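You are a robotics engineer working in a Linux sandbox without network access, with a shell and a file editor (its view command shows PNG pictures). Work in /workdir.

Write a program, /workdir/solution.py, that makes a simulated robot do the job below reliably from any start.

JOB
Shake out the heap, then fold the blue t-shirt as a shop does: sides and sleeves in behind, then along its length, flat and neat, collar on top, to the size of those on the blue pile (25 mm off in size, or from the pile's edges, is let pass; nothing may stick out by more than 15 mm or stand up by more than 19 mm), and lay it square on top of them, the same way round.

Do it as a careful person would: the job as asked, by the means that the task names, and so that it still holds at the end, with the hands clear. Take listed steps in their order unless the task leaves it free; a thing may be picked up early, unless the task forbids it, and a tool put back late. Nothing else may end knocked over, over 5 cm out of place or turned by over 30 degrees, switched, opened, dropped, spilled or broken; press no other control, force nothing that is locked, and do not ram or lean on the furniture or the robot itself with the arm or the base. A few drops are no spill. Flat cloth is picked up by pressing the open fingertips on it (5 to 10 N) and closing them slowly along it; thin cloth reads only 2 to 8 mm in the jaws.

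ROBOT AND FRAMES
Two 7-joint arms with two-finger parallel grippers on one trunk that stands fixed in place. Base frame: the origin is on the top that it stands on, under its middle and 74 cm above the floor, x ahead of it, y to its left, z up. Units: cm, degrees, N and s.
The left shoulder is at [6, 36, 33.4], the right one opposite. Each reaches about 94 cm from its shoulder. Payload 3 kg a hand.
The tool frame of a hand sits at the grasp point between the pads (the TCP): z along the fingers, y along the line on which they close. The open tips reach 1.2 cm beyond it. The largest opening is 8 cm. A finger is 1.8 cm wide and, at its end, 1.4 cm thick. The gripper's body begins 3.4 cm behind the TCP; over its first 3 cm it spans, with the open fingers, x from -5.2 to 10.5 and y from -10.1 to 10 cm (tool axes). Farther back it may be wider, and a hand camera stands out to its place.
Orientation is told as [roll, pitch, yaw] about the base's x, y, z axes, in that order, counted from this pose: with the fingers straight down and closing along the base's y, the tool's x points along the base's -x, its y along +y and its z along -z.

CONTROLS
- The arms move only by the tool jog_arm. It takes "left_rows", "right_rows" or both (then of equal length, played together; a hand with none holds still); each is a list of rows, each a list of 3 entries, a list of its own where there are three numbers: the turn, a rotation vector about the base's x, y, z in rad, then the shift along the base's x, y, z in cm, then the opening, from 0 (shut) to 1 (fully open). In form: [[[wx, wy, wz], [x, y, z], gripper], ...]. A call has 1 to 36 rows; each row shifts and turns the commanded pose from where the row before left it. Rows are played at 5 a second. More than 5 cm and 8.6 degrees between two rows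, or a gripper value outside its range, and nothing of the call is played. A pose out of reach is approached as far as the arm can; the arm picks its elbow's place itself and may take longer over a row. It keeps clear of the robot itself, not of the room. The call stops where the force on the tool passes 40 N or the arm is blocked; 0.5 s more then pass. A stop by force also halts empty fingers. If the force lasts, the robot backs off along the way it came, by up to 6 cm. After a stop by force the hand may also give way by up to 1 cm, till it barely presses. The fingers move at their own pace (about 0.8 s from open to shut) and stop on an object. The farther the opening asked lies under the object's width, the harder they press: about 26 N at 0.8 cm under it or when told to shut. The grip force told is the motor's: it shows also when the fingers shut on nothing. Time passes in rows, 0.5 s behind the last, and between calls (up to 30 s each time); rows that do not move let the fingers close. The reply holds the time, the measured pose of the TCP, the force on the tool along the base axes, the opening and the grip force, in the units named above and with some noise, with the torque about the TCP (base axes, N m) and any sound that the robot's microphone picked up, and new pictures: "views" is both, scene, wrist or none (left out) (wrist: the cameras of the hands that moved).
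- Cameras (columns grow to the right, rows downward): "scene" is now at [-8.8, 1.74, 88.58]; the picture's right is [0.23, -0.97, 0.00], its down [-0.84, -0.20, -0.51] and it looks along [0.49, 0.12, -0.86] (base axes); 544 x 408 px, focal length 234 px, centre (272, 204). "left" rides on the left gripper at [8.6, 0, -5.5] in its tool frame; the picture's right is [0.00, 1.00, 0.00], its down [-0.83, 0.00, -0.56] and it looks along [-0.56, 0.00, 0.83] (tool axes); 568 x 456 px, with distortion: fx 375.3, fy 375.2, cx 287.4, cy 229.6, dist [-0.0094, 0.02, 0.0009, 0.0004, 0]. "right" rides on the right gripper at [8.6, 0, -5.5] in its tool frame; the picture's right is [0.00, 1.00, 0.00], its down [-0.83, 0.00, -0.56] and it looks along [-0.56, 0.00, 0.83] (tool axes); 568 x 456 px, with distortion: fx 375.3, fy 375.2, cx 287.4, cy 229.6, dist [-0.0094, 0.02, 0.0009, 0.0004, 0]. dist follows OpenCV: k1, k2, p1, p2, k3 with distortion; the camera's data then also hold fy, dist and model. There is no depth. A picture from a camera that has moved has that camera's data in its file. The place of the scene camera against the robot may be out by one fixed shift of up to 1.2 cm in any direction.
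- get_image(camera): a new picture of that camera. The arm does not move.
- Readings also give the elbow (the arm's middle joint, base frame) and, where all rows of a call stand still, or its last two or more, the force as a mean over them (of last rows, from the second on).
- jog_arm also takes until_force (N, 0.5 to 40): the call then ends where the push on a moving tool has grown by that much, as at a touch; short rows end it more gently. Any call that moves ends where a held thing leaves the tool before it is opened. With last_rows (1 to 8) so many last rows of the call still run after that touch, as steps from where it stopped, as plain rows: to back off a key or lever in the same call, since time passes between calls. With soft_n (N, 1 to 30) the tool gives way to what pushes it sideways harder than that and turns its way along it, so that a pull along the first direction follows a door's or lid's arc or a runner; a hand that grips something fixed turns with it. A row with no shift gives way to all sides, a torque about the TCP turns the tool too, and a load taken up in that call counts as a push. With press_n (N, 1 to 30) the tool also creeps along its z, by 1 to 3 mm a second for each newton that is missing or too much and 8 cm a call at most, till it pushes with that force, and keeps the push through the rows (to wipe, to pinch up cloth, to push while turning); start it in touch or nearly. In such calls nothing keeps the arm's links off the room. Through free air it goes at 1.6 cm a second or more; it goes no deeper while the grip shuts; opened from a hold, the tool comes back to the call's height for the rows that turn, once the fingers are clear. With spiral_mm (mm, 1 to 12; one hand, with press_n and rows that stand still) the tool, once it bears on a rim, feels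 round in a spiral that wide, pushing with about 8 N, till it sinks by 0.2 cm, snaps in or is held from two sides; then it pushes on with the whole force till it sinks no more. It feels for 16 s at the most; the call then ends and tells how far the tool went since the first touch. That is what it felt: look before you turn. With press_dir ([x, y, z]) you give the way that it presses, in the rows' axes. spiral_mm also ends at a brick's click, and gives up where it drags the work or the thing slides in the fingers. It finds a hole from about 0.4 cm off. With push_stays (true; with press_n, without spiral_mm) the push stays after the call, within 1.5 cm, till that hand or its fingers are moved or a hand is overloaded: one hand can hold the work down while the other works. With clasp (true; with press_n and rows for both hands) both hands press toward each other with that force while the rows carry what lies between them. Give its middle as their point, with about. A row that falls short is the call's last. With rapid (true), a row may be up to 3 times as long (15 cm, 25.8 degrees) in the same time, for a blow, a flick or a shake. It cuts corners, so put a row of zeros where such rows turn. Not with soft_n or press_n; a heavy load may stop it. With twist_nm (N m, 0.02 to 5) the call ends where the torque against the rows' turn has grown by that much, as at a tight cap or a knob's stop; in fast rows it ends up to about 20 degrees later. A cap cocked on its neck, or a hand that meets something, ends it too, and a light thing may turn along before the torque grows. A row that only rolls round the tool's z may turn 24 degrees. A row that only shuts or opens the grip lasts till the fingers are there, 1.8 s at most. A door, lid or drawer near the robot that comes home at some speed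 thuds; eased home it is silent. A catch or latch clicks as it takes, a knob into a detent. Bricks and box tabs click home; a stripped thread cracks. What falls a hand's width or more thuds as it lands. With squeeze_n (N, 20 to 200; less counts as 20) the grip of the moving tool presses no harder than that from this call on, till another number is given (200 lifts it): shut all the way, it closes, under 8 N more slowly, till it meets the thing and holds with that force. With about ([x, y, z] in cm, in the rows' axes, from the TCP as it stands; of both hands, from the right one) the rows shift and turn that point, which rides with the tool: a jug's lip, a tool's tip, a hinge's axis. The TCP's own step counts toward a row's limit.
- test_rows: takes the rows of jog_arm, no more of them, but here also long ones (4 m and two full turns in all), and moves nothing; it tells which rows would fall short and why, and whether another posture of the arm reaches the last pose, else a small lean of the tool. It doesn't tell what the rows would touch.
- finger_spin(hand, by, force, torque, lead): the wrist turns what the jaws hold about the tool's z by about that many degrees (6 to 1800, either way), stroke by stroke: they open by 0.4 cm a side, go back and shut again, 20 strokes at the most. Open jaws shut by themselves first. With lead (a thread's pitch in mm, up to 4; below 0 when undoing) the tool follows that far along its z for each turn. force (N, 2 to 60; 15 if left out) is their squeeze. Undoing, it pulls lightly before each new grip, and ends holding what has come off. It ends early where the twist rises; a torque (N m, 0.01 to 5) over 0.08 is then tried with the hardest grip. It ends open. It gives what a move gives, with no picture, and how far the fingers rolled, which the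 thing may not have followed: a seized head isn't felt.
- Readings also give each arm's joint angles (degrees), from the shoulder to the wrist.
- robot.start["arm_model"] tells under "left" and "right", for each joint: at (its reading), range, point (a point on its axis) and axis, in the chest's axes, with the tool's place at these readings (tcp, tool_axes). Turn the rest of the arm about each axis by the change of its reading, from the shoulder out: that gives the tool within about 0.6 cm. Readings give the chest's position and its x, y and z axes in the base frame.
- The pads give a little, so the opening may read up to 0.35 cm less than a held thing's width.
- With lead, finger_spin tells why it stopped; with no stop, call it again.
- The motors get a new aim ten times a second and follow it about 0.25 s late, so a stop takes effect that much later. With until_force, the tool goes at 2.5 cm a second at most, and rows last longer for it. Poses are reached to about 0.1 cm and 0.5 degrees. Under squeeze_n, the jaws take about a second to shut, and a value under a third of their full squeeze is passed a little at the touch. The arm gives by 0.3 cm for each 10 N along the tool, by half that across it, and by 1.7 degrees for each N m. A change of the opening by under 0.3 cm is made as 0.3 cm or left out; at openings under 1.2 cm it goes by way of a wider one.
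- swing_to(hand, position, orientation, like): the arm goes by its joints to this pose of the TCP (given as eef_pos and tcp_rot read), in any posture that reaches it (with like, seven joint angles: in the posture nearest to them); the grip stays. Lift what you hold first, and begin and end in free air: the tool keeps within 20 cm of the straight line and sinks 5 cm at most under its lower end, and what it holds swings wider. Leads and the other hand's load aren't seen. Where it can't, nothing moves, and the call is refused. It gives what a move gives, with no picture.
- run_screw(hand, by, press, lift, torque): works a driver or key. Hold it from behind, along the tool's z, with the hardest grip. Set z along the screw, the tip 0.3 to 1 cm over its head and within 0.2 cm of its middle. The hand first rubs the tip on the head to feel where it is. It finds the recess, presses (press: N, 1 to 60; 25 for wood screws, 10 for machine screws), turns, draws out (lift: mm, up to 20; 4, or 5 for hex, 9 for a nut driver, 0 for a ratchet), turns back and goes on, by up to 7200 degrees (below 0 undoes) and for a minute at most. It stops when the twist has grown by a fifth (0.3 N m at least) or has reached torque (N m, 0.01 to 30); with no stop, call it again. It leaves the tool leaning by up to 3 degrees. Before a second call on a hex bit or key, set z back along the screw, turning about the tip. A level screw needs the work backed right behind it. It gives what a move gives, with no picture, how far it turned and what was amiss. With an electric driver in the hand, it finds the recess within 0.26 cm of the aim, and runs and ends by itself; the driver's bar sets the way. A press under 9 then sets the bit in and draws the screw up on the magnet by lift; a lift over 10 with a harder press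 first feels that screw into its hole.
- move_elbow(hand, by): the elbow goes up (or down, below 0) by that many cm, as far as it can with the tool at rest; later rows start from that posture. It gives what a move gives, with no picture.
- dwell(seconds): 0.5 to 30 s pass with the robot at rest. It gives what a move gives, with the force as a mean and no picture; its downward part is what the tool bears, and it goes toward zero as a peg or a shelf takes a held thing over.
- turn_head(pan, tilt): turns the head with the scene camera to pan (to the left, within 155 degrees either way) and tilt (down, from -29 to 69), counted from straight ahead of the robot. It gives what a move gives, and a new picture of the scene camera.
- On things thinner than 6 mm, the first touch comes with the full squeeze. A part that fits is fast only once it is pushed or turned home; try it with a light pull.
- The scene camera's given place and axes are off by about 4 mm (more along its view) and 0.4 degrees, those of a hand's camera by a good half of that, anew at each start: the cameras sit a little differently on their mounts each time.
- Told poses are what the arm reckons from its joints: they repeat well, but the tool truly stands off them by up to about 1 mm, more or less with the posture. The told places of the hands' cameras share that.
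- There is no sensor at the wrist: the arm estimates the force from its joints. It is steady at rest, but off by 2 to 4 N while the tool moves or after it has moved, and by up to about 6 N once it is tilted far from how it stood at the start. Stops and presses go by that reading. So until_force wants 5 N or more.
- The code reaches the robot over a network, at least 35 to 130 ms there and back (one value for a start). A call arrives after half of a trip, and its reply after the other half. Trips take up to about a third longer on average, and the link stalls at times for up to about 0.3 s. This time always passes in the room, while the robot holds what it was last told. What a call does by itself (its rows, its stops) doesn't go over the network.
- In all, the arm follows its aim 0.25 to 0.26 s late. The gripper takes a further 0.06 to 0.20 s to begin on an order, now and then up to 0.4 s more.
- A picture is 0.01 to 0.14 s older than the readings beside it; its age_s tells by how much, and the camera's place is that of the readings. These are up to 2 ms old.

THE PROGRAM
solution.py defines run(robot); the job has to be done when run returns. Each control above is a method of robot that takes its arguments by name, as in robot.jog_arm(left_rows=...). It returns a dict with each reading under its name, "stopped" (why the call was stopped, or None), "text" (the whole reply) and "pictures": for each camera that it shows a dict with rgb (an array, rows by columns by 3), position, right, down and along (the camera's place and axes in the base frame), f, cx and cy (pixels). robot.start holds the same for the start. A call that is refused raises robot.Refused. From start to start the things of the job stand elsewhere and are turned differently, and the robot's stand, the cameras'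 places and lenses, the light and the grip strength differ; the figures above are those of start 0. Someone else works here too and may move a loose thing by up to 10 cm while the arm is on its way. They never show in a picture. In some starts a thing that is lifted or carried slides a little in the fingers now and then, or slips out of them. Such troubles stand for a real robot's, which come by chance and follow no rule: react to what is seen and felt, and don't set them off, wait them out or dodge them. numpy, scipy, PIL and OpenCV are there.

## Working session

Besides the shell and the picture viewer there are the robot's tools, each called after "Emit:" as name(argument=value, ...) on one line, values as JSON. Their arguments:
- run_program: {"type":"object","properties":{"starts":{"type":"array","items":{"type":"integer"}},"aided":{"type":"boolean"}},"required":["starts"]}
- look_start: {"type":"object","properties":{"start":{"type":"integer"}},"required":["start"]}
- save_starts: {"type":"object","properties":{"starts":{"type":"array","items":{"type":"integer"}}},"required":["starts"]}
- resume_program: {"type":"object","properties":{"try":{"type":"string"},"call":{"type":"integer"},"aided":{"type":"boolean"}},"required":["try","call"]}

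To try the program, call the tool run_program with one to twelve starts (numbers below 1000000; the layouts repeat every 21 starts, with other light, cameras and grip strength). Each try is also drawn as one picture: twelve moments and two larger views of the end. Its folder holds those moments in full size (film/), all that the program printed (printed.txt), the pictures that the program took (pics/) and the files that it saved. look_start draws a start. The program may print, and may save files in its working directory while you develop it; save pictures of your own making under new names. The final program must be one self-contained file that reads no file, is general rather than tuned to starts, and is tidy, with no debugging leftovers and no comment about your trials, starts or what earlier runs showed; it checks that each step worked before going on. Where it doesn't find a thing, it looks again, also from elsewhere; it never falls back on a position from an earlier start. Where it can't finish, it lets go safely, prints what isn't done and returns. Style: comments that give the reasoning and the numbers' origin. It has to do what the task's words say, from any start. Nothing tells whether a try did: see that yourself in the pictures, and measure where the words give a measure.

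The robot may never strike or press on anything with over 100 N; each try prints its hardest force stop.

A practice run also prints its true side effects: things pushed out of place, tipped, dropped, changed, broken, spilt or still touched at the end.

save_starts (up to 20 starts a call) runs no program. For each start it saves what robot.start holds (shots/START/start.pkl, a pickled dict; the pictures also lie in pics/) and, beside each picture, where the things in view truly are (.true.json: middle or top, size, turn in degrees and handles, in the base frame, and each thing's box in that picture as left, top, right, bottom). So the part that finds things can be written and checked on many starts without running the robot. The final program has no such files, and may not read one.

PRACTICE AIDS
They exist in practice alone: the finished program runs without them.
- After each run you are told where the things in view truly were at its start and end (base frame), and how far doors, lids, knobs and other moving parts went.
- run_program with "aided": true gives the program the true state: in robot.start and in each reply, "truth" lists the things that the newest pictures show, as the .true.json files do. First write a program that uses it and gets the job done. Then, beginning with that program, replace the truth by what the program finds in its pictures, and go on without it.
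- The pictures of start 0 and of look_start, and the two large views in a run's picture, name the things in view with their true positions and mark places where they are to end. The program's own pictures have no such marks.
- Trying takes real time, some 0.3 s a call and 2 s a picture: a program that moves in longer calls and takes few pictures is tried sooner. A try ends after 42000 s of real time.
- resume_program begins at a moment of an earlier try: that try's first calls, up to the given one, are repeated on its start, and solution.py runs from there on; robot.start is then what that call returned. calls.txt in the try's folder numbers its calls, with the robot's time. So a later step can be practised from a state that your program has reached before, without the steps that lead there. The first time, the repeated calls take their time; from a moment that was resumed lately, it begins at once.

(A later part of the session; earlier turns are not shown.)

Emit:
run_program(starts=[0,1,2,3,4,5,6,7,9,10,13,18], aided=true)

```text
start 0: the program ran to its end; ended at 68 s after 20 calls; force stops 0; side effects: open day tee is still touched; picture: runs/007_start0/film.png
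truly, at the start (base frame, cm): blue t-shirt middle [43.8, 10.8, 4.4], its own corners (two of the hem, then the upper outer ends) [[42.9, 20.2, 0.4], [45.6, 9.8, 0.2], [31.2, 18.9, 1.2], [49.7, 17.7, 0.1]], the middle of its top edge [40.6, -0.1, 0.5], 12% lying open
truly, at the end (base frame, cm): blue t-shirt middle [49.2, -31.9, 19.8], its own corners (two of the hem, then the upper outer ends) [[43.9, -35.6, 59.2], [39.6, -37.6, 21.2], [57.1, -31.6, -11.5], [39.9, -27.9, 8.3]], the middle of its top edge [57.7, -35.5, -2.7], 10% lying open
first left [29.   16.75] -27.66025274871629
hang 68.4 71.8
tail [ 51. -17.] 134 dist 65.7
held {'left': 2, 'right': 0} {'left': 1.7, 'right': 1.1}
apex [ 25.75 -10.75] sleeve hand left true [ 25.6 -13.1   0.1]
apex wrist [ 56.5 -14.5]
span 62.0 [1.3, -0.2, 0.1] [0.3, 0.5, -2.7]
lost

start 1: the program ran to its end; ended at 83 s after 22 calls; force stops 0; side effects: open day tee is still touched; picture: runs/007_start1/film.png
truly, at the start (base frame, cm): blue t-shirt middle [39.2, 9.2, 4.4], its own corners (two of the hem, then the upper outer ends) [[40.1, -0.2, 0.4], [37.4, 10.2, 0.2], [51.8, 1.1, 1.2], [33.3, 2.3, 0.1]], the middle of its top edge [42.4, 20.1, 0.5], 12% lying open
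truly, at the end (base frame, cm): blue t-shirt middle [45.8, 23.7, 22.5], its own corners (two of the hem, then the upper outer ends) [[42.6, 23.3, 49.2], [38.2, 23.1, 11.9], [59.1, 21.3, -6.5], [41.2, 29.3, 15.2]], the middle of its top edge [43.5, 27.4, 0.2], 10% lying open
first right [51.75  1.5 ] -35.61788312526261
hang 48.0 75.7
tail [38.5  15.25] -77 dist 54.5
held {'left': 0, 'right': 2} {'left': 6.4, 'right': 3.0}
apex [33.25 15.75] sleeve hand right true [34.5 15.9  0.1]
apex wrist [57.75 25.5 ]
span 61.8 [-1.2, 2.1, 3.5] [0.4, -0.6, 1.1]
lost

start 2: the program ran to its end; ended at 92 s after 29 calls; force stops 0; side effects: none; picture: runs/007_start2/film.png
truly, at the start (base frame, cm): blue t-shirt middle [43.8, 10.8, 4.4], its own corners (two of the hem, then the upper outer ends) [[42.9, 20.2, 0.4], [45.6, 9.8, 0.2], [31.2, 18.9, 1.2], [49.7, 17.7, 0.1]], the middle of its top edge [40.6, -0.1, 0.5], 12% lying open
truly, at the end (base frame, cm): blue t-shirt middle [44.8, -9.7, 3.1], its own corners (two of the hem, then the upper outer ends) [[27.4, -12.4, 2.7], [31.2, -19.9, 0.1], [51.8, 6.3, 0.1], [45.0, -6.4, 3.3]], the middle of its top edge [49.9, -9.4, 3.6], 19% lying open
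first left [29.25 17.25] -29.261099405877076
hang 66.4 71.2
tail [ 49.   -19.25] 124 dist 66.3
held {'left': 2, 'right': 0} {'left': 1.3, 'right': 2.0}
apex [ 24.75 -12.  ] sleeve hand left true [ 24.1 -11.1   0.1]
apex wrist [ 23.5 -10. ]
span 57.8 [0.3, -4.7, -1.2] [0.7, 3.8, -0.6]
print 0.002 sleeve 3 left
span 61.9 [-0.1, -0.6, 0.0] [1.2, 0.9, -0.5]
lost

start 3: the program crashed; ended at 53 s after 16 calls; force stops 0; side effects: open day tee is still touched; picture: runs/007_start3/film.png
truly, at the start (base frame, cm): blue t-shirt middle [43.8, 10.8, 4.4], its own corners (two of the hem, then the upper outer ends) [[42.9, 20.2, 0.4], [45.6, 9.8, 0.2], [31.2, 18.9, 1.2], [49.7, 17.7, 0.1]], the middle of its top edge [40.6, -0.1, 0.5], 12% lying open
truly, at the end (base frame, cm): blue t-shirt middle [65.4, 32.0, -33.3], its own corners (two of the hem, then the upper outer ends) [[65.5, 34.3, 8.1], [63.5, 36.3, -32.4], [60.2, 35.0, -66.8], [71.6, 29.3, -43.4]], the middle of its top edge [67.3, 36.2, -57.9], 6% lying open; folded blue t-shirt middle [34.7, 51.3, 1.7], turned 89.0 degrees; folded blue t-shirt middle [35.3, 51.8, 3.7], turned 92.0 degrees; shirt board middle [35.4, 51.6, 0.4], turned 91.0 degrees
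first right [29.25 17.25] -29.536333961938226
hang 73.4 71.2
tail [43.25 11.25] -84 dist 64.1
held {'left': 0, 'right': 2} {'left': 3.2, 'right': 1.8}
apex [28.   12.25] sleeve hand right true [28.7 10.3  0.1]
apex wrist [57.25 23.25]
solution.py:254: RuntimeWarning: Mean of empty slice.
  d=g-near.mean(0); d/=np.linalg.norm(d); yaw=near_yaw(np.degrees(np.arctan2(d[1],d[0])),-SG[sl]*45)
  ret = um.true_divide(
Traceback (most recent call last):
  File "solution.py", line 335, in run
    sl=side_hold(b,w)
  File "solution.py", line 255, in side_hold
    if not pinch(b,{sl:(g-2.5*d,tool(yaw))},views='scene'): return say('missed')
           ~~~~~^^^^^^^^^^^^^^^^^^^^^^^^^^^^^^^^^^^^^^^^^^
  File "solution.py", line 172, in pinch
    r=b.move(**way,views=views,ease=False)
  File "solution.py", line 116, in move
    n=max(least,*[int(np.ceil(max(np.linalg.norm(goal[h][0]-now[h][0])/step,np.degrees(np.linalg.norm(w[h]))/turn)-1e-6)) for h in ways])
                  ~~~^^^^^^^^^^^^^^^^^^^^^^^^^^^^^^^^^^^^^^^^^^^^^^^^^^^^^^^^^^^^^^^^^^^^^^^^^^^^^^^^^^^^^^^^^^^^^^^^^^^^
ValueError: cannot convert float NaN to integer

start 4: the program ran to its end; ended at 68 s after 19 calls; force stops 0; side effects: open day tee is still touched; picture: runs/007_start4/film.png
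truly, at the start (base frame, cm): blue t-shirt middle [43.8, 10.8, 4.4], its own corners (two of the hem, then the upper outer ends) [[42.9, 20.2, 0.4], [45.6, 9.8, 0.2], [31.2, 18.9, 1.2], [49.7, 17.7, 0.1]], the middle of its top edge [40.6, -0.1, 0.5], 12% lying open
truly, at the end (base frame, cm): blue t-shirt middle [48.3, -31.6, 22.5], its own corners (two of the hem, then the upper outer ends) [[44.2, -36.0, 57.6], [43.8, -28.1, 21.6], [60.1, -29.4, -9.6], [39.1, -32.3, 11.3]], the middle of its top edge [54.6, -29.6, 0.2], 9% lying open
first left [29.5 17. ] -28.560472867553926
hang 67.9 71.0
tail [ 52.5  -14.75] 115 dist 64.0
held {'left': 2, 'right': 0} {'left': 1.9, 'right': 2.1}
apex [28.75 -3.75] sleeve hand left true [ 28.9 -15.2   0.1]
apex wrist [ 57.   -14.75]
span 62.0 [0.9, 0.8, 0.5] [-1.9, 0.1, 1.4]
lost

start 5: the program ran to its end; ended at 78 s after 22 calls; force stops 0; side effects: open day tee is still touched; picture: runs/007_start5/film.png
truly, at the start (base frame, cm): blue t-shirt middle [43.8, 10.8, 4.4], its own corners (two of the hem, then the upper outer ends) [[42.9, 20.2, 0.4], [45.6, 9.8, 0.2], [31.2, 18.9, 1.2], [49.7, 17.7, 0.1]], the middle of its top edge [40.6, -0.1, 0.5], 12% lying open
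truly, at the end (base frame, cm): blue t-shirt middle [51.6, 24.5, 14.7], its own corners (two of the hem, then the upper outer ends) [[44.1, 28.0, 51.1], [40.4, 27.4, 15.6], [56.1, 22.9, -16.7], [46.7, 26.4, 2.4]], the middle of its top edge [59.3, 25.2, -9.7], 9% lying open
first right [29.75 17.75] -30.36383261844651
hang 64.5 71.4
tail [45.25 19.  ] -71 dist 64.9
held {'left': 0, 'right': 2} {'left': 1.9, 'right': 2.2}
apex [25.   12.75] sleeve hand right true [24.4 11.6  0.2]
apex wrist [57.25 21.25]
span 61.9 [-0.6, -2.2, -1.7] [0.0, 1.8, -1.2]
lost

start 6: the program ran to its end; ended at 75 s after 18 calls; force stops 0; side effects: open day tee is still touched; picture: runs/007_start6/film.png
truly, at the start (base frame, cm): blue t-shirt middle [39.2, 9.2, 4.4], its own corners (two of the hem, then the upper outer ends) [[40.1, -0.2, 0.4], [37.4, 10.2, 0.2], [51.8, 1.1, 1.2], [33.3, 2.3, 0.1]], the middle of its top edge [42.4, 20.1, 0.5], 12% lying open
truly, at the end (base frame, cm): blue t-shirt middle [48.5, -32.2, 22.1], its own corners (two of the hem, then the upper outer ends) [[45.1, -36.7, 58.2], [39.8, -36.4, 21.4], [60.9, -24.4, -10.0], [38.1, -30.6, 12.3]], the middle of its top edge [55.8, -31.1, 0.2], 10% lying open
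first left [51.75  0.75] -35.67632964772429
hang 73.5 76.6
tail [45.   -5.75] 98 dist 60.1
held {'left': 2, 'right': 0} {'left': 3.2, 'right': 2.7}
apex [42.25 -8.75] sleeve hand left true [ 55.2 -27.2   0.1]
apex wrist [ 57.   -13.75]
span 62.0 [0.8, -0.4, 1.3] [-1.0, -0.5, -1.4]
lost

start 7: the program crashed; ended at 58 s after 17 calls; force stops 0; side effects: open day tee is still touched; picture: runs/007_start7/film.png
truly, at the start (base frame, cm): blue t-shirt middle [43.8, 10.8, 4.4], its own corners (two of the hem, then the upper outer ends) [[42.9, 20.2, 0.4], [45.6, 9.8, 0.2], [31.2, 18.9, 1.2], [49.7, 17.7, 0.1]], the middle of its top edge [40.6, -0.1, 0.5], 12% lying open
truly, at the end (base frame, cm): blue t-shirt middle [65.9, 31.1, -32.4], its own corners (two of the hem, then the upper outer ends) [[65.3, 34.8, 6.4], [58.5, 30.4, -31.0], [63.1, 37.4, -65.1], [73.7, 35.0, -43.3]], the middle of its top edge [68.8, 33.3, -56.9], 6% lying open; folded blue t-shirt middle [33.2, 56.6, 1.7], turned 91.0 degrees; folded blue t-shirt middle [33.6, 57.3, 3.7], turned 94.0 degrees; shirt board middle [33.8, 57.1, 0.4], turned 92.0 degrees
first right [29.75 17.25] -31.092874349614135
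hang 66.0 71.2
tail [43.75 18.5 ] -54 dist 65.3
held {'left': 0, 'right': 2} {'left': 3.6, 'right': 2.5}
apex [25.25 14.  ] sleeve hand right true [24.3 10.5  0.1]
apex wrist [57.25 20.75]
solution.py:254: RuntimeWarning: Mean of empty slice.
  d=g-near.mean(0); d/=np.linalg.norm(d); yaw=near_yaw(np.degrees(np.arctan2(d[1],d[0])),-SG[sl]*45)
  ret = um.true_divide(
Traceback (most recent call last):
  File "solution.py", line 335, in run
    sl=side_hold(b,w)
  File "solution.py", line 255, in side_hold
    if not pinch(b,{sl:(g-2.5*d,tool(yaw))},views='scene'): return say('missed')
           ~~~~~^^^^^^^^^^^^^^^^^^^^^^^^^^^^^^^^^^^^^^^^^^
  File "solution.py", line 172, in pinch
    r=b.move(**way,views=views,ease=False)
  File "solution.py", line 116, in move
    n=max(least,*[int(np.ceil(max(np.linalg.norm(goal[h][0]-now[h][0])/step,np.degrees(np.linalg.norm(w[h]))/turn)-1e-6)) for h in ways])
                  ~~~^^^^^^^^^^^^^^^^^^^^^^^^^^^^^^^^^^^^^^^^^^^^^^^^^^^^^^^^^^^^^^^^^^^^^^^^^^^^^^^^^^^^^^^^^^^^^^^^^^^^
ValueError: cannot convert float NaN to integer

start 9: the program crashed; ended at 54 s after 16 calls; force stops 0; side effects: open day tee is still touched; picture: runs/007_start9/film.png
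truly, at the start (base frame, cm): blue t-shirt middle [39.2, 9.2, 4.4], its own corners (two of the hem, then the upper outer ends) [[40.1, -0.2, 0.4], [37.4, 10.2, 0.2], [51.8, 1.1, 1.2], [33.3, 2.3, 0.1]], the middle of its top edge [42.4, 20.1, 0.5], 12% lying open
truly, at the end (base frame, cm): blue t-shirt middle [63.7, 22.3, -34.5], its own corners (two of the hem, then the upper outer ends) [[64.8, 30.9, 7.1], [60.7, 26.0, -33.2], [63.5, 20.3, -68.2], [68.8, 25.3, -44.5]], the middle of its top edge [60.8, 24.6, -59.4], 8% lying open
first right [51.75  1.5 ] -35.336500785193266
hang 85.8 76.0
tail [39.75  1.75] -92 dist 59.6
held {'left': 0, 'right': 2} {'left': 1.4, 'right': 3.3}
apex [30.  -1.5] sleeve hand right true [33.2  9.4  0.1]
apex wrist [57.5  18.25]
solution.py:254: RuntimeWarning: Mean of empty slice.
  d=g-near.mean(0); d/=np.linalg.norm(d); yaw=near_yaw(np.degrees(np.arctan2(d[1],d[0])),-SG[sl]*45)
  ret = um.true_divide(
Traceback (most recent call last):
  File "solution.py", line 335, in run
    sl=side_hold(b,w)
  File "solution.py", line 255, in side_hold
    if not pinch(b,{sl:(g-2.5*d,tool(yaw))},views='scene'): return say('missed')
           ~~~~~^^^^^^^^^^^^^^^^^^^^^^^^^^^^^^^^^^^^^^^^^^
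  File "solution.py", line 172, in pinch
    r=b.move(**way,views=views,ease=False)
  File "solution.py", line 116, in move
    n=max(least,*[int(np.ceil(max(np.linalg.norm(goal[h][0]-now[h][0])/step,np.degrees(np.linalg.norm(w[h]))/turn)-1e-6)) for h in ways])
                  ~~~^^^^^^^^^^^^^^^^^^^^^^^^^^^^^^^^^^^^^^^^^^^^^^^^^^^^^^^^^^^^^^^^^^^^^^^^^^^^^^^^^^^^^^^^^^^^^^^^^^^^
ValueError: cannot convert float NaN to integer

start 10: the program ran to its end; ended at 65 s after 20 calls; force stops 0; side effects: open day tee is still touched; picture: runs/007_start10/film.png
truly, at the start (base frame, cm): blue t-shirt middle [43.8, 10.8, 4.4], its own corners (two of the hem, then the upper outer ends) [[42.9, 20.2, 0.4], [45.6, 9.8, 0.2], [31.2, 18.9, 1.2], [49.7, 17.7, 0.1]], the middle of its top edge [40.6, -0.1, 0.5], 12% lying open
truly, at the end (base frame, cm): blue t-shirt middle [48.6, -31.8, 21.2], its own corners (two of the hem, then the upper outer ends) [[43.8, -36.8, 57.3], [40.3, -38.4, 20.9], [60.3, -26.9, -10.9], [39.1, -30.1, 10.7]], the middle of its top edge [55.3, -34.9, 0.2], 8% lying open
first left [29.25 17.75] -30.384508787410823
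hang 70.6 71.6
tail [ 46.75 -14.25] 95 dist 64.6
held {'left': 2, 'right': 0} {'left': 1.3, 'right': 3.1}
apex [ 27.75 -13.5 ] sleeve hand left true [ 28.8 -14.2   0.1]
apex wrist [ 57.5 -19. ]
span 62.0 [-0.7, 0.3, -0.2] [2.0, 1.8, -0.7]
lost

start 13: the program ran to its end; ended at 80 s after 21 calls; force stops 0; side effects: open day tee is still touched; picture: runs/007_start13/film.png
truly, at the start (base frame, cm): blue t-shirt middle [39.2, 9.2, 4.4], its own corners (two of the hem, then the upper outer ends) [[40.1, -0.2, 0.4], [37.4, 10.2, 0.2], [51.8, 1.1, 1.2], [33.3, 2.3, 0.1]], the middle of its top edge [42.4, 20.1, 0.5], 12% lying open
truly, at the end (base frame, cm): blue t-shirt middle [50.5, 23.2, 18.7], its own corners (two of the hem, then the upper outer ends) [[43.4, 30.2, 59.3], [43.5, 31.9, 20.9], [61.1, 22.0, -13.5], [41.2, 23.3, 7.7]], the middle of its top edge [58.2, 27.2, -4.3], 10% lying open
first right [51.75  1.25] -36.613866318965194
hang 85.0 75.9
tail [42.5   1.25] -86 dist 59.3
held {'left': 0, 'right': 2} {'left': 3.2, 'right': 2.8}
apex [45. -7.] sleeve hand right true [54.8 23.5  0.6]
apex wrist [57.25 12.5 ]
span 62.1 [-0.5, 1.4, -1.2] [-0.2, 1.0, -0.1]
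lost

start 18: the program ran to its end; ended at 58 s after 19 calls; force stops 0; side effects: open day tee is still touched; picture: runs/007_start18/film.png
truly, at the start (base frame, cm): blue t-shirt middle [39.2, 9.2, 4.4], its own corners (two of the hem, then the upper outer ends) [[40.1, -0.2, 0.4], [37.4, 10.2, 0.2], [51.8, 1.1, 1.2], [33.3, 2.3, 0.1]], the middle of its top edge [42.4, 20.1, 0.5], 12% lying open
truly, at the end (base frame, cm): blue t-shirt middle [45.2, -30.5, 28.5], its own corners (two of the hem, then the upper outer ends) [[44.5, -31.5, 56.7], [40.0, -29.9, 28.3], [59.1, -28.0, -1.8], [37.8, -35.6, 18.2]], the middle of its top edge [40.7, -30.8, 4.6], 9% lying open
first left [51.75  1.75] -35.13914686172609
hang 67.9 75.4
tail [50.75 -7.75] 106 dist 58.3
held {'left': 2, 'right': 0} {'left': 3.2, 'right': 4.7}
apex [ 29.   -16.75] sleeve hand left true [ 29.  -17.1   0.1]
apex wrist [ 57. -20.]
span 53.7 [-2.4, 0.0, 0.3] [-2.0, -0.3, -2.3]
lost
```

```bash
cd /workdir && grep -v "   q " runs/007_start2/log.txt | cut -c1-250; ls runs/007_start2/pics | grep png | tr '\n' ' '
```

```text
1 jog_arm t=2.9 real=2 L [48.05, 12.03, 42.02] [0, 34, 0] 8.0 F [0.8, -0.3, -1.3] E [17, 32, 64] R [46.95, -33.0, 36.1] [0, 0, 90] 8.0 F [0.4, -1.3, -0.2] E [0, -38, 65] 
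2 turn_head t=4.3 real=1 L [48.03, 12.0, 42.06] [0, 34, 0] 8.0 F [0.5, -0.4, -1.3] E [17, 32, 64] R [46.97, -33.0, 36.1] [0, 0, 90] 8.0 F [0.5, -1.4, -0.2] E [0, -38, 65] 
first left [29.25 17.25] -29.261099405877076
4 jog_arm t=6.2 real=1 L [31.41, 16.05, 22.0] [1, 4, -29] 8.0 F [-0.3, -0.1, 0.1] E [-3, 37, 65] R [46.97, -32.99, 36.1] [0, 0, 90] 8.0 F [0.2, -1.4, -0.2] E [0, -38, 65] 
5 jog_arm t=10.7 real=98 L [31.43, 15.97, 1.42] [0, 0, -29] 0.51 F [0.2, -0.7, 2.4] E [21, 26, 61] R [46.97, -33.0, 36.1] [0, 0, 90] 8.0 F [0.3, -1.2, 0.1] E [0, -38, 65] 
6 jog_arm t=13.6 real=124 L [42.08, -10.94, 76.93] [28, -64, -107] 0.49 F [0.3, 0.2, -1.8] E [6, 36, 66] R [46.98, -33.04, 35.97] [0, 0, 90] 8.0 F [0.5, -0.9, -0.6] E [0, -38, 65] 
7 jog_arm t=15.8 real=50 L [42.03, -10.95, 76.95] [28, -64, -107] 0.49 F [0.3, 0.1, -2.7] E [6, 36, 66] R [47.01, -33.01, 35.92] [0, 0, 90] 8.0 F [0.1, -0.1, -0.2] E [0, -38, 65] 
   truth [[48.6, -17.6, 5.8], [39.1, -16.3, 28.2], [42.4, -10.5, 75.8], [43.9, -8.7, 16.1]] [47.4, -4.1, 51.5] 0.07 79.9
hang 66.4 71.2
8 jog_arm t=20.0 real=119 L [44.05, 35.91, 36.39] [0, -10, -90] 0.49 F [-0.9, -0.3, -0.6] E [-3, 43, 64] R [44.01, -20.11, 30.04] [0, 10, 90] 8.0 F [-0.8, 0.7, 0.1] E [3, -36, 66] 
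   truth [[49.4, -18.6, 0.2], [36.0, 2.3, 2.4], [44.2, 37.2, 36.0], [42.6, -4.2, 0.1]] [47.7, 27.5, 7.4] 0.24 39.0
tail [ 49.   -19.25] 124 dist 66.3
9 jog_arm t=29.8 real=393 L [44.06, 35.91, 36.37] [0, -10, -90] 0.49 F [-1.0, -0.2, -0.7] E [-3, 43, 64] R [47.64, -17.18, 1.3] [0, 0, 124] 0.55 F [-0.5, -0.2, -0.2] E [26, -28, 58] 
   truth [[49.0, -18.5, 0.7], [36.0, 2.3, 2.4], [44.2, 37.2, 36.0], [42.6, -4.2, 0.1]] [47.6, 27.5, 7.3] 0.23 39.0
held {'left': 2, 'right': 0} {'left': 1.3, 'right': 2.0}
10 jog_arm t=33.5 real=137 L [42.06, 32.28, 51.89] [-10, -10, -89] 0.49 F [-0.9, -1.4, -1.1] E [-1, 42, 65] R [41.99, -34.06, 51.92] [10, -10, 89] 0.55 F [-0.7, 0.4, -1.9] E [-1, -36, 65] 
   truth [[42.0, -36.0, 50.9], [46.1, -9.1, 17.8], [42.2, 33.6, 51.5], [41.6, -11.4, 5.3]] [42.0, 21.6, 22.9] 0.18 54.5
11 jog_arm t=34.9 real=44 L [41.93, 32.25, 51.96] [-10, -10, -89] 0.49 F [1.4, -0.6, -1.8] E [-1, 42, 65] R [41.98, -34.01, 51.95] [10, -10, 89] 0.55 F [-0.2, -0.6, -1.1] E [-2, -37, 65] 
12 jog_arm t=36.2 real=51 L [25.05, 32.19, 47.94] [-42, -9, -86] 0.49 F [0.7, -1.2, -3.4] E [-6, 44, 63] R [25.01, -34.1, 48.0] [42, -9, 86] 0.55 F [-0.7, -1.9, 0.0] E [-7, -37, 63] 
   truth [[24.7, -36.0, 47.3], [23.7, -8.9, 13.1], [25.0, 33.4, 47.5], [16.8, -11.2, 1.7]] [21.6, 21.8, 19.0] 0.2 50.0
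13 jog_arm t=39.4 real=123 L [65.02, 32.11, 8.06] [0, -10, -90] 0.48 F [-0.6, 0.1, -1.3] E [29, 30, 56] R [64.99, -34.19, 7.98] [0, -10, 90] 0.54 F [-0.1, 0.8, 1.1] E [29, -36, 57] 
   truth [[65.1, -36.1, 7.2], [41.4, -9.0, 0.2], [65.2, 33.4, 7.7], [24.1, -11.1, 0.1]] [40.5, 22.4, 0.2] 0.53 10.7
apex [ 24.75 -12.  ] sleeve hand left true [ 24.1 -11.1   0.1]
14 jog_arm t=43.6 real=135 L [35.89, -0.02, 35.94] [-15, 8, -91] 7.98 F [0.1, 0.8, -0.1] E [10, 32, 66] R [64.95, -34.17, 7.96] [0, -10, 90] 0.54 F [0.0, 0.7, 1.4] E [29, -36, 57] 
   truth [[65.1, -36.1, 7.2], [41.8, -9.0, 0.2], [56.4, 28.6, -20.8], [24.5, -10.6, 0.1]] [42.0, 22.5, 0.2] 0.47 10.2
apex wrist [ 23.5 -10. ]
15 jog_arm t=50.5 real=164 L [26.09, -9.69, 1.45] [0, 0, 8] 0.38 F [-1.4, -0.2, 7.2] E [15, 15, 57] R [64.95, -34.16, 7.97] [0, -10, 90] 0.54 F [0.1, 0.9, 1.4] E [29, -36, 57] 
   truth [[65.1, -36.1, 7.2], [41.9, -9.1, 0.2], [56.8, 29.3, -19.7], [24.5, -10.0, 2.0]] [41.5, 20.3, 0.2] 0.44 10.2
16 jog_arm t=54.2 real=69 L [43.83, 7.07, 67.79] [0, -20, -90] 0.38 F [-0.6, 0.1, -1.2] E [9, 39, 66] R [43.94, -35.02, 59.98] [0, -20, 90] 0.54 F [0.5, -0.3, -1.1] E [-1, -37, 65] 
   truth [[44.1, -36.8, 58.9], [44.2, -38.8, 19.7], [45.5, 6.8, 1.5], [43.8, 8.6, 67.7]] [36.1, 6.0, 34.9] 0.14 69.5
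17 jog_arm t=55.7 real=25 L [43.86, 7.1, 67.79] [0, -20, -90] 0.38 F [-0.4, -0.8, -1.7] E [9, 39, 66] R [44.07, -35.04, 60.07] [0, -20, 90] 0.54 F [0.9, -1.0, -0.9] E [-1, -37, 65] 
18 jog_arm t=63.1 real=100 L [44.11, 23.04, 67.86] [0, -20, -90] 0.38 F [0.3, -4.7, -1.2] E [6, 46, 64] R [44.06, -34.76, 60.05] [0, -20, 90] 0.54 F [0.7, 3.8, -0.6] E [-1, -37, 65] stopped in row 17 (left hand): the force on the tool changed by as m
   truth [[44.1, -36.4, 59.6], [44.7, -32.1, 18.5], [46.8, 6.2, 4.5], [44.1, 24.6, 67.8]] [43.3, 23.6, 34.4] 0.1 69.6
span 57.8 [0.3, -4.7, -1.2] [0.7, 3.8, -0.6]
19 jog_arm t=63.9 real=10 L [43.95, 20.45, 68.07] [0, -20, -90] 0.38 F [0.0, -2.2, -1.9] E [6, 45, 65] R [44.07, -34.83, 60.02] [0, -20, 90] 0.54 F [0.8, 1.6, -0.7] E [-1, -37, 65] 
20 jog_arm t=65.3 real=22 L [43.93, 20.31, 68.07] [0, -20, -90] 0.38 F [-0.9, -1.7, -2.2] E [6, 45, 65] R [44.08, -34.88, 59.98] [0, -20, 90] 0.54 F [0.5, 2.5, 0.8] E [-1, -37, 65] 
   truth [[44.1, -36.5, 59.6], [45.4, -33.9, 18.3], [48.3, 8.9, 3.5], [43.9, 21.9, 68.0]] [41.9, 21.9, 34.7] 0.1 69.8
print 0.002 sleeve 3 left
   posture right room -6.9 -> 1.4  [  2 -27  -8 107  16 101 -92] [ 22 -30 -21 108   9  99 -85]
21 swing_to t=66.8 real=18 L [43.91, 20.33, 68.06] [0, -20, -90] 0.38 F [-0.8, -1.8, -2.1] E [6, 45, 65] R [44.12, -34.88, 60.01] [0, -20, 90] 0.54 F [0.3, 3.0, 0.1] E [-1, -42, 65] 
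22 jog_arm t=72.0 real=52 L [52.3, -7.9, 51.03] [-12, 4, -16] 0.38 F [-0.7, -1.0, -1.2] E [24, 31, 60] R [29.66, -14.87, 51.09] [-9, 19, 13] 0.53 F [-0.7, -1.2, -1.9] E [-4, -34, 64] stopped in row 13 (left hand): the arm was blocked (arm near the ot
   truth [[28.3, -15.2, 51.8], [31.1, -19.0, 8.1], [51.8, 6.3, 0.1], [50.8, -7.4, 51.6]] [48.6, -5.6, 16.9] 0.14 53.0
   posture left room -127.9 -> -127.9  [ -6  26  64  72 -12  91  37] [ -6  26  64  72 -12  91  37]
23 jog_arm t=74.6 real=26 L [52.3, -7.83, 62.76] [-14, 0, -16] 8.0 F [-0.6, 0.3, 0.4] E [25, 22, 56] R [29.58, -14.89, 63.13] [-9, 19, 13] 8.0 F [-0.9, -0.2, 0.0] E [0, -33, 66] 
   truth [[27.4, -12.4, 2.7], [31.2, -19.9, 0.1], [51.8, 6.3, 0.1], [45.0, -6.4, 3.3]] [49.9, -9.4, 3.6] 0.19 9.3
   posture left room -7.7 -> 2.0 wound [ 19  37  56  29 -24 114  38] [ 46  32 -18  29  25 115  26]
   refused it found no way there; nothing moved
24 jog_arm t=77.1 real=2 L [47.49, -5.0, 52.12] [-11, -1, -13] 8.0 F [-0.3, -1.1, -1.3] E [25, 39, 60] R [34.06, -10.8, 52.8] [-7, 20, 11] 8.0 F [-0.2, -2.5, 0.5] E [2, -33, 66] 
   truth [[27.4, -12.4, 2.7], [31.2, -19.9, 0.1], [51.8, 6.3, 0.1], [45.0, -6.4, 3.3]] [49.9, -9.4, 3.6] 0.19 9.3
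   posture left room -2.2 -> -2.2  [-34  36 102  90 -30  87  53] [-34  36 102  90 -30  87  53]
25 jog_arm t=77.8 real=1 L [47.51, -4.99, 52.14] [-11, -1, -13] 4.59 F [-0.3, -1.0, -1.2] E [25, 39, 60] R [34.07, -10.8, 52.77] [-7, 20, 11] 3.15 F [-0.1, -2.3, 0.5] E [2, -33, 66] stopped in row 1 (left hand): the arm was blocked (arm near the othe
   posture left room -9.4 -> -9.4  [-34  36 102  90 -30  88  53] [-34  36 102  90 -30  88  53]
26 jog_arm t=81.3 real=2 L [44.1, 26.87, 60.02] [0, -20, -90] 0.0 F [-0.9, 0.4, -0.3] E [22, 60, 48] R [43.96, -14.98, 67.95] [0, -20, 90] 0.0 F [-0.5, 0.2, -0.8] E [4, -36, 66] 
   truth [[27.4, -12.4, 2.7], [31.2, -19.9, 0.1], [51.8, 6.3, 0.1], [45.0, -6.4, 3.3]] [49.9, -9.4, 3.6] 0.19 9.3
27 jog_arm t=83.6 real=1 L [44.01, 27.01, 59.99] [0, -20, -90] 0.0 F [0.0, -0.4, 0.0] E [20, 61, 49] R [43.94, -14.99, 67.94] [0, -20, 90] 0.0 F [0.0, 1.1, -0.5] E [4, -36, 66] 
28 jog_arm t=92.1 real=5 L [44.01, 27.01, 59.99] [0, -20, -90] 0.0 F [-0.1, -0.6, 0.0] E [20, 61, 49] R [43.96, -34.89, 67.92] [0, -20, 90] 0.0 F [1.2, 0.9, -0.5] E [2, -39, 66] 
   truth [[27.4, -12.4, 2.7], [31.2, -19.9, 0.1], [51.8, 6.3, 0.1], [45.0, -6.4, 3.3]] [49.9, -9.4, 3.6] 0.19 9.3
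span 61.9 [-0.1, -0.6, 0.0] [1.2, 0.9, -0.5]
lost
000_left.png 000_right.png 000_scene.png 002_scene.png 003_left.png 008_scene.png 009_left.png 009_right.png 009_scene.png 010_right.png 010_scene.png 011_scene.png 013_scene.png 014_scene.png 015_left.png 015_scene.png 016_scene.png 017_scene.png 019_scene.png 021_scene.png 023_scene.png 024_left.png 024_right.png 024_scene.png 026_scene.png 028_scene.png 030_scene.png 
```

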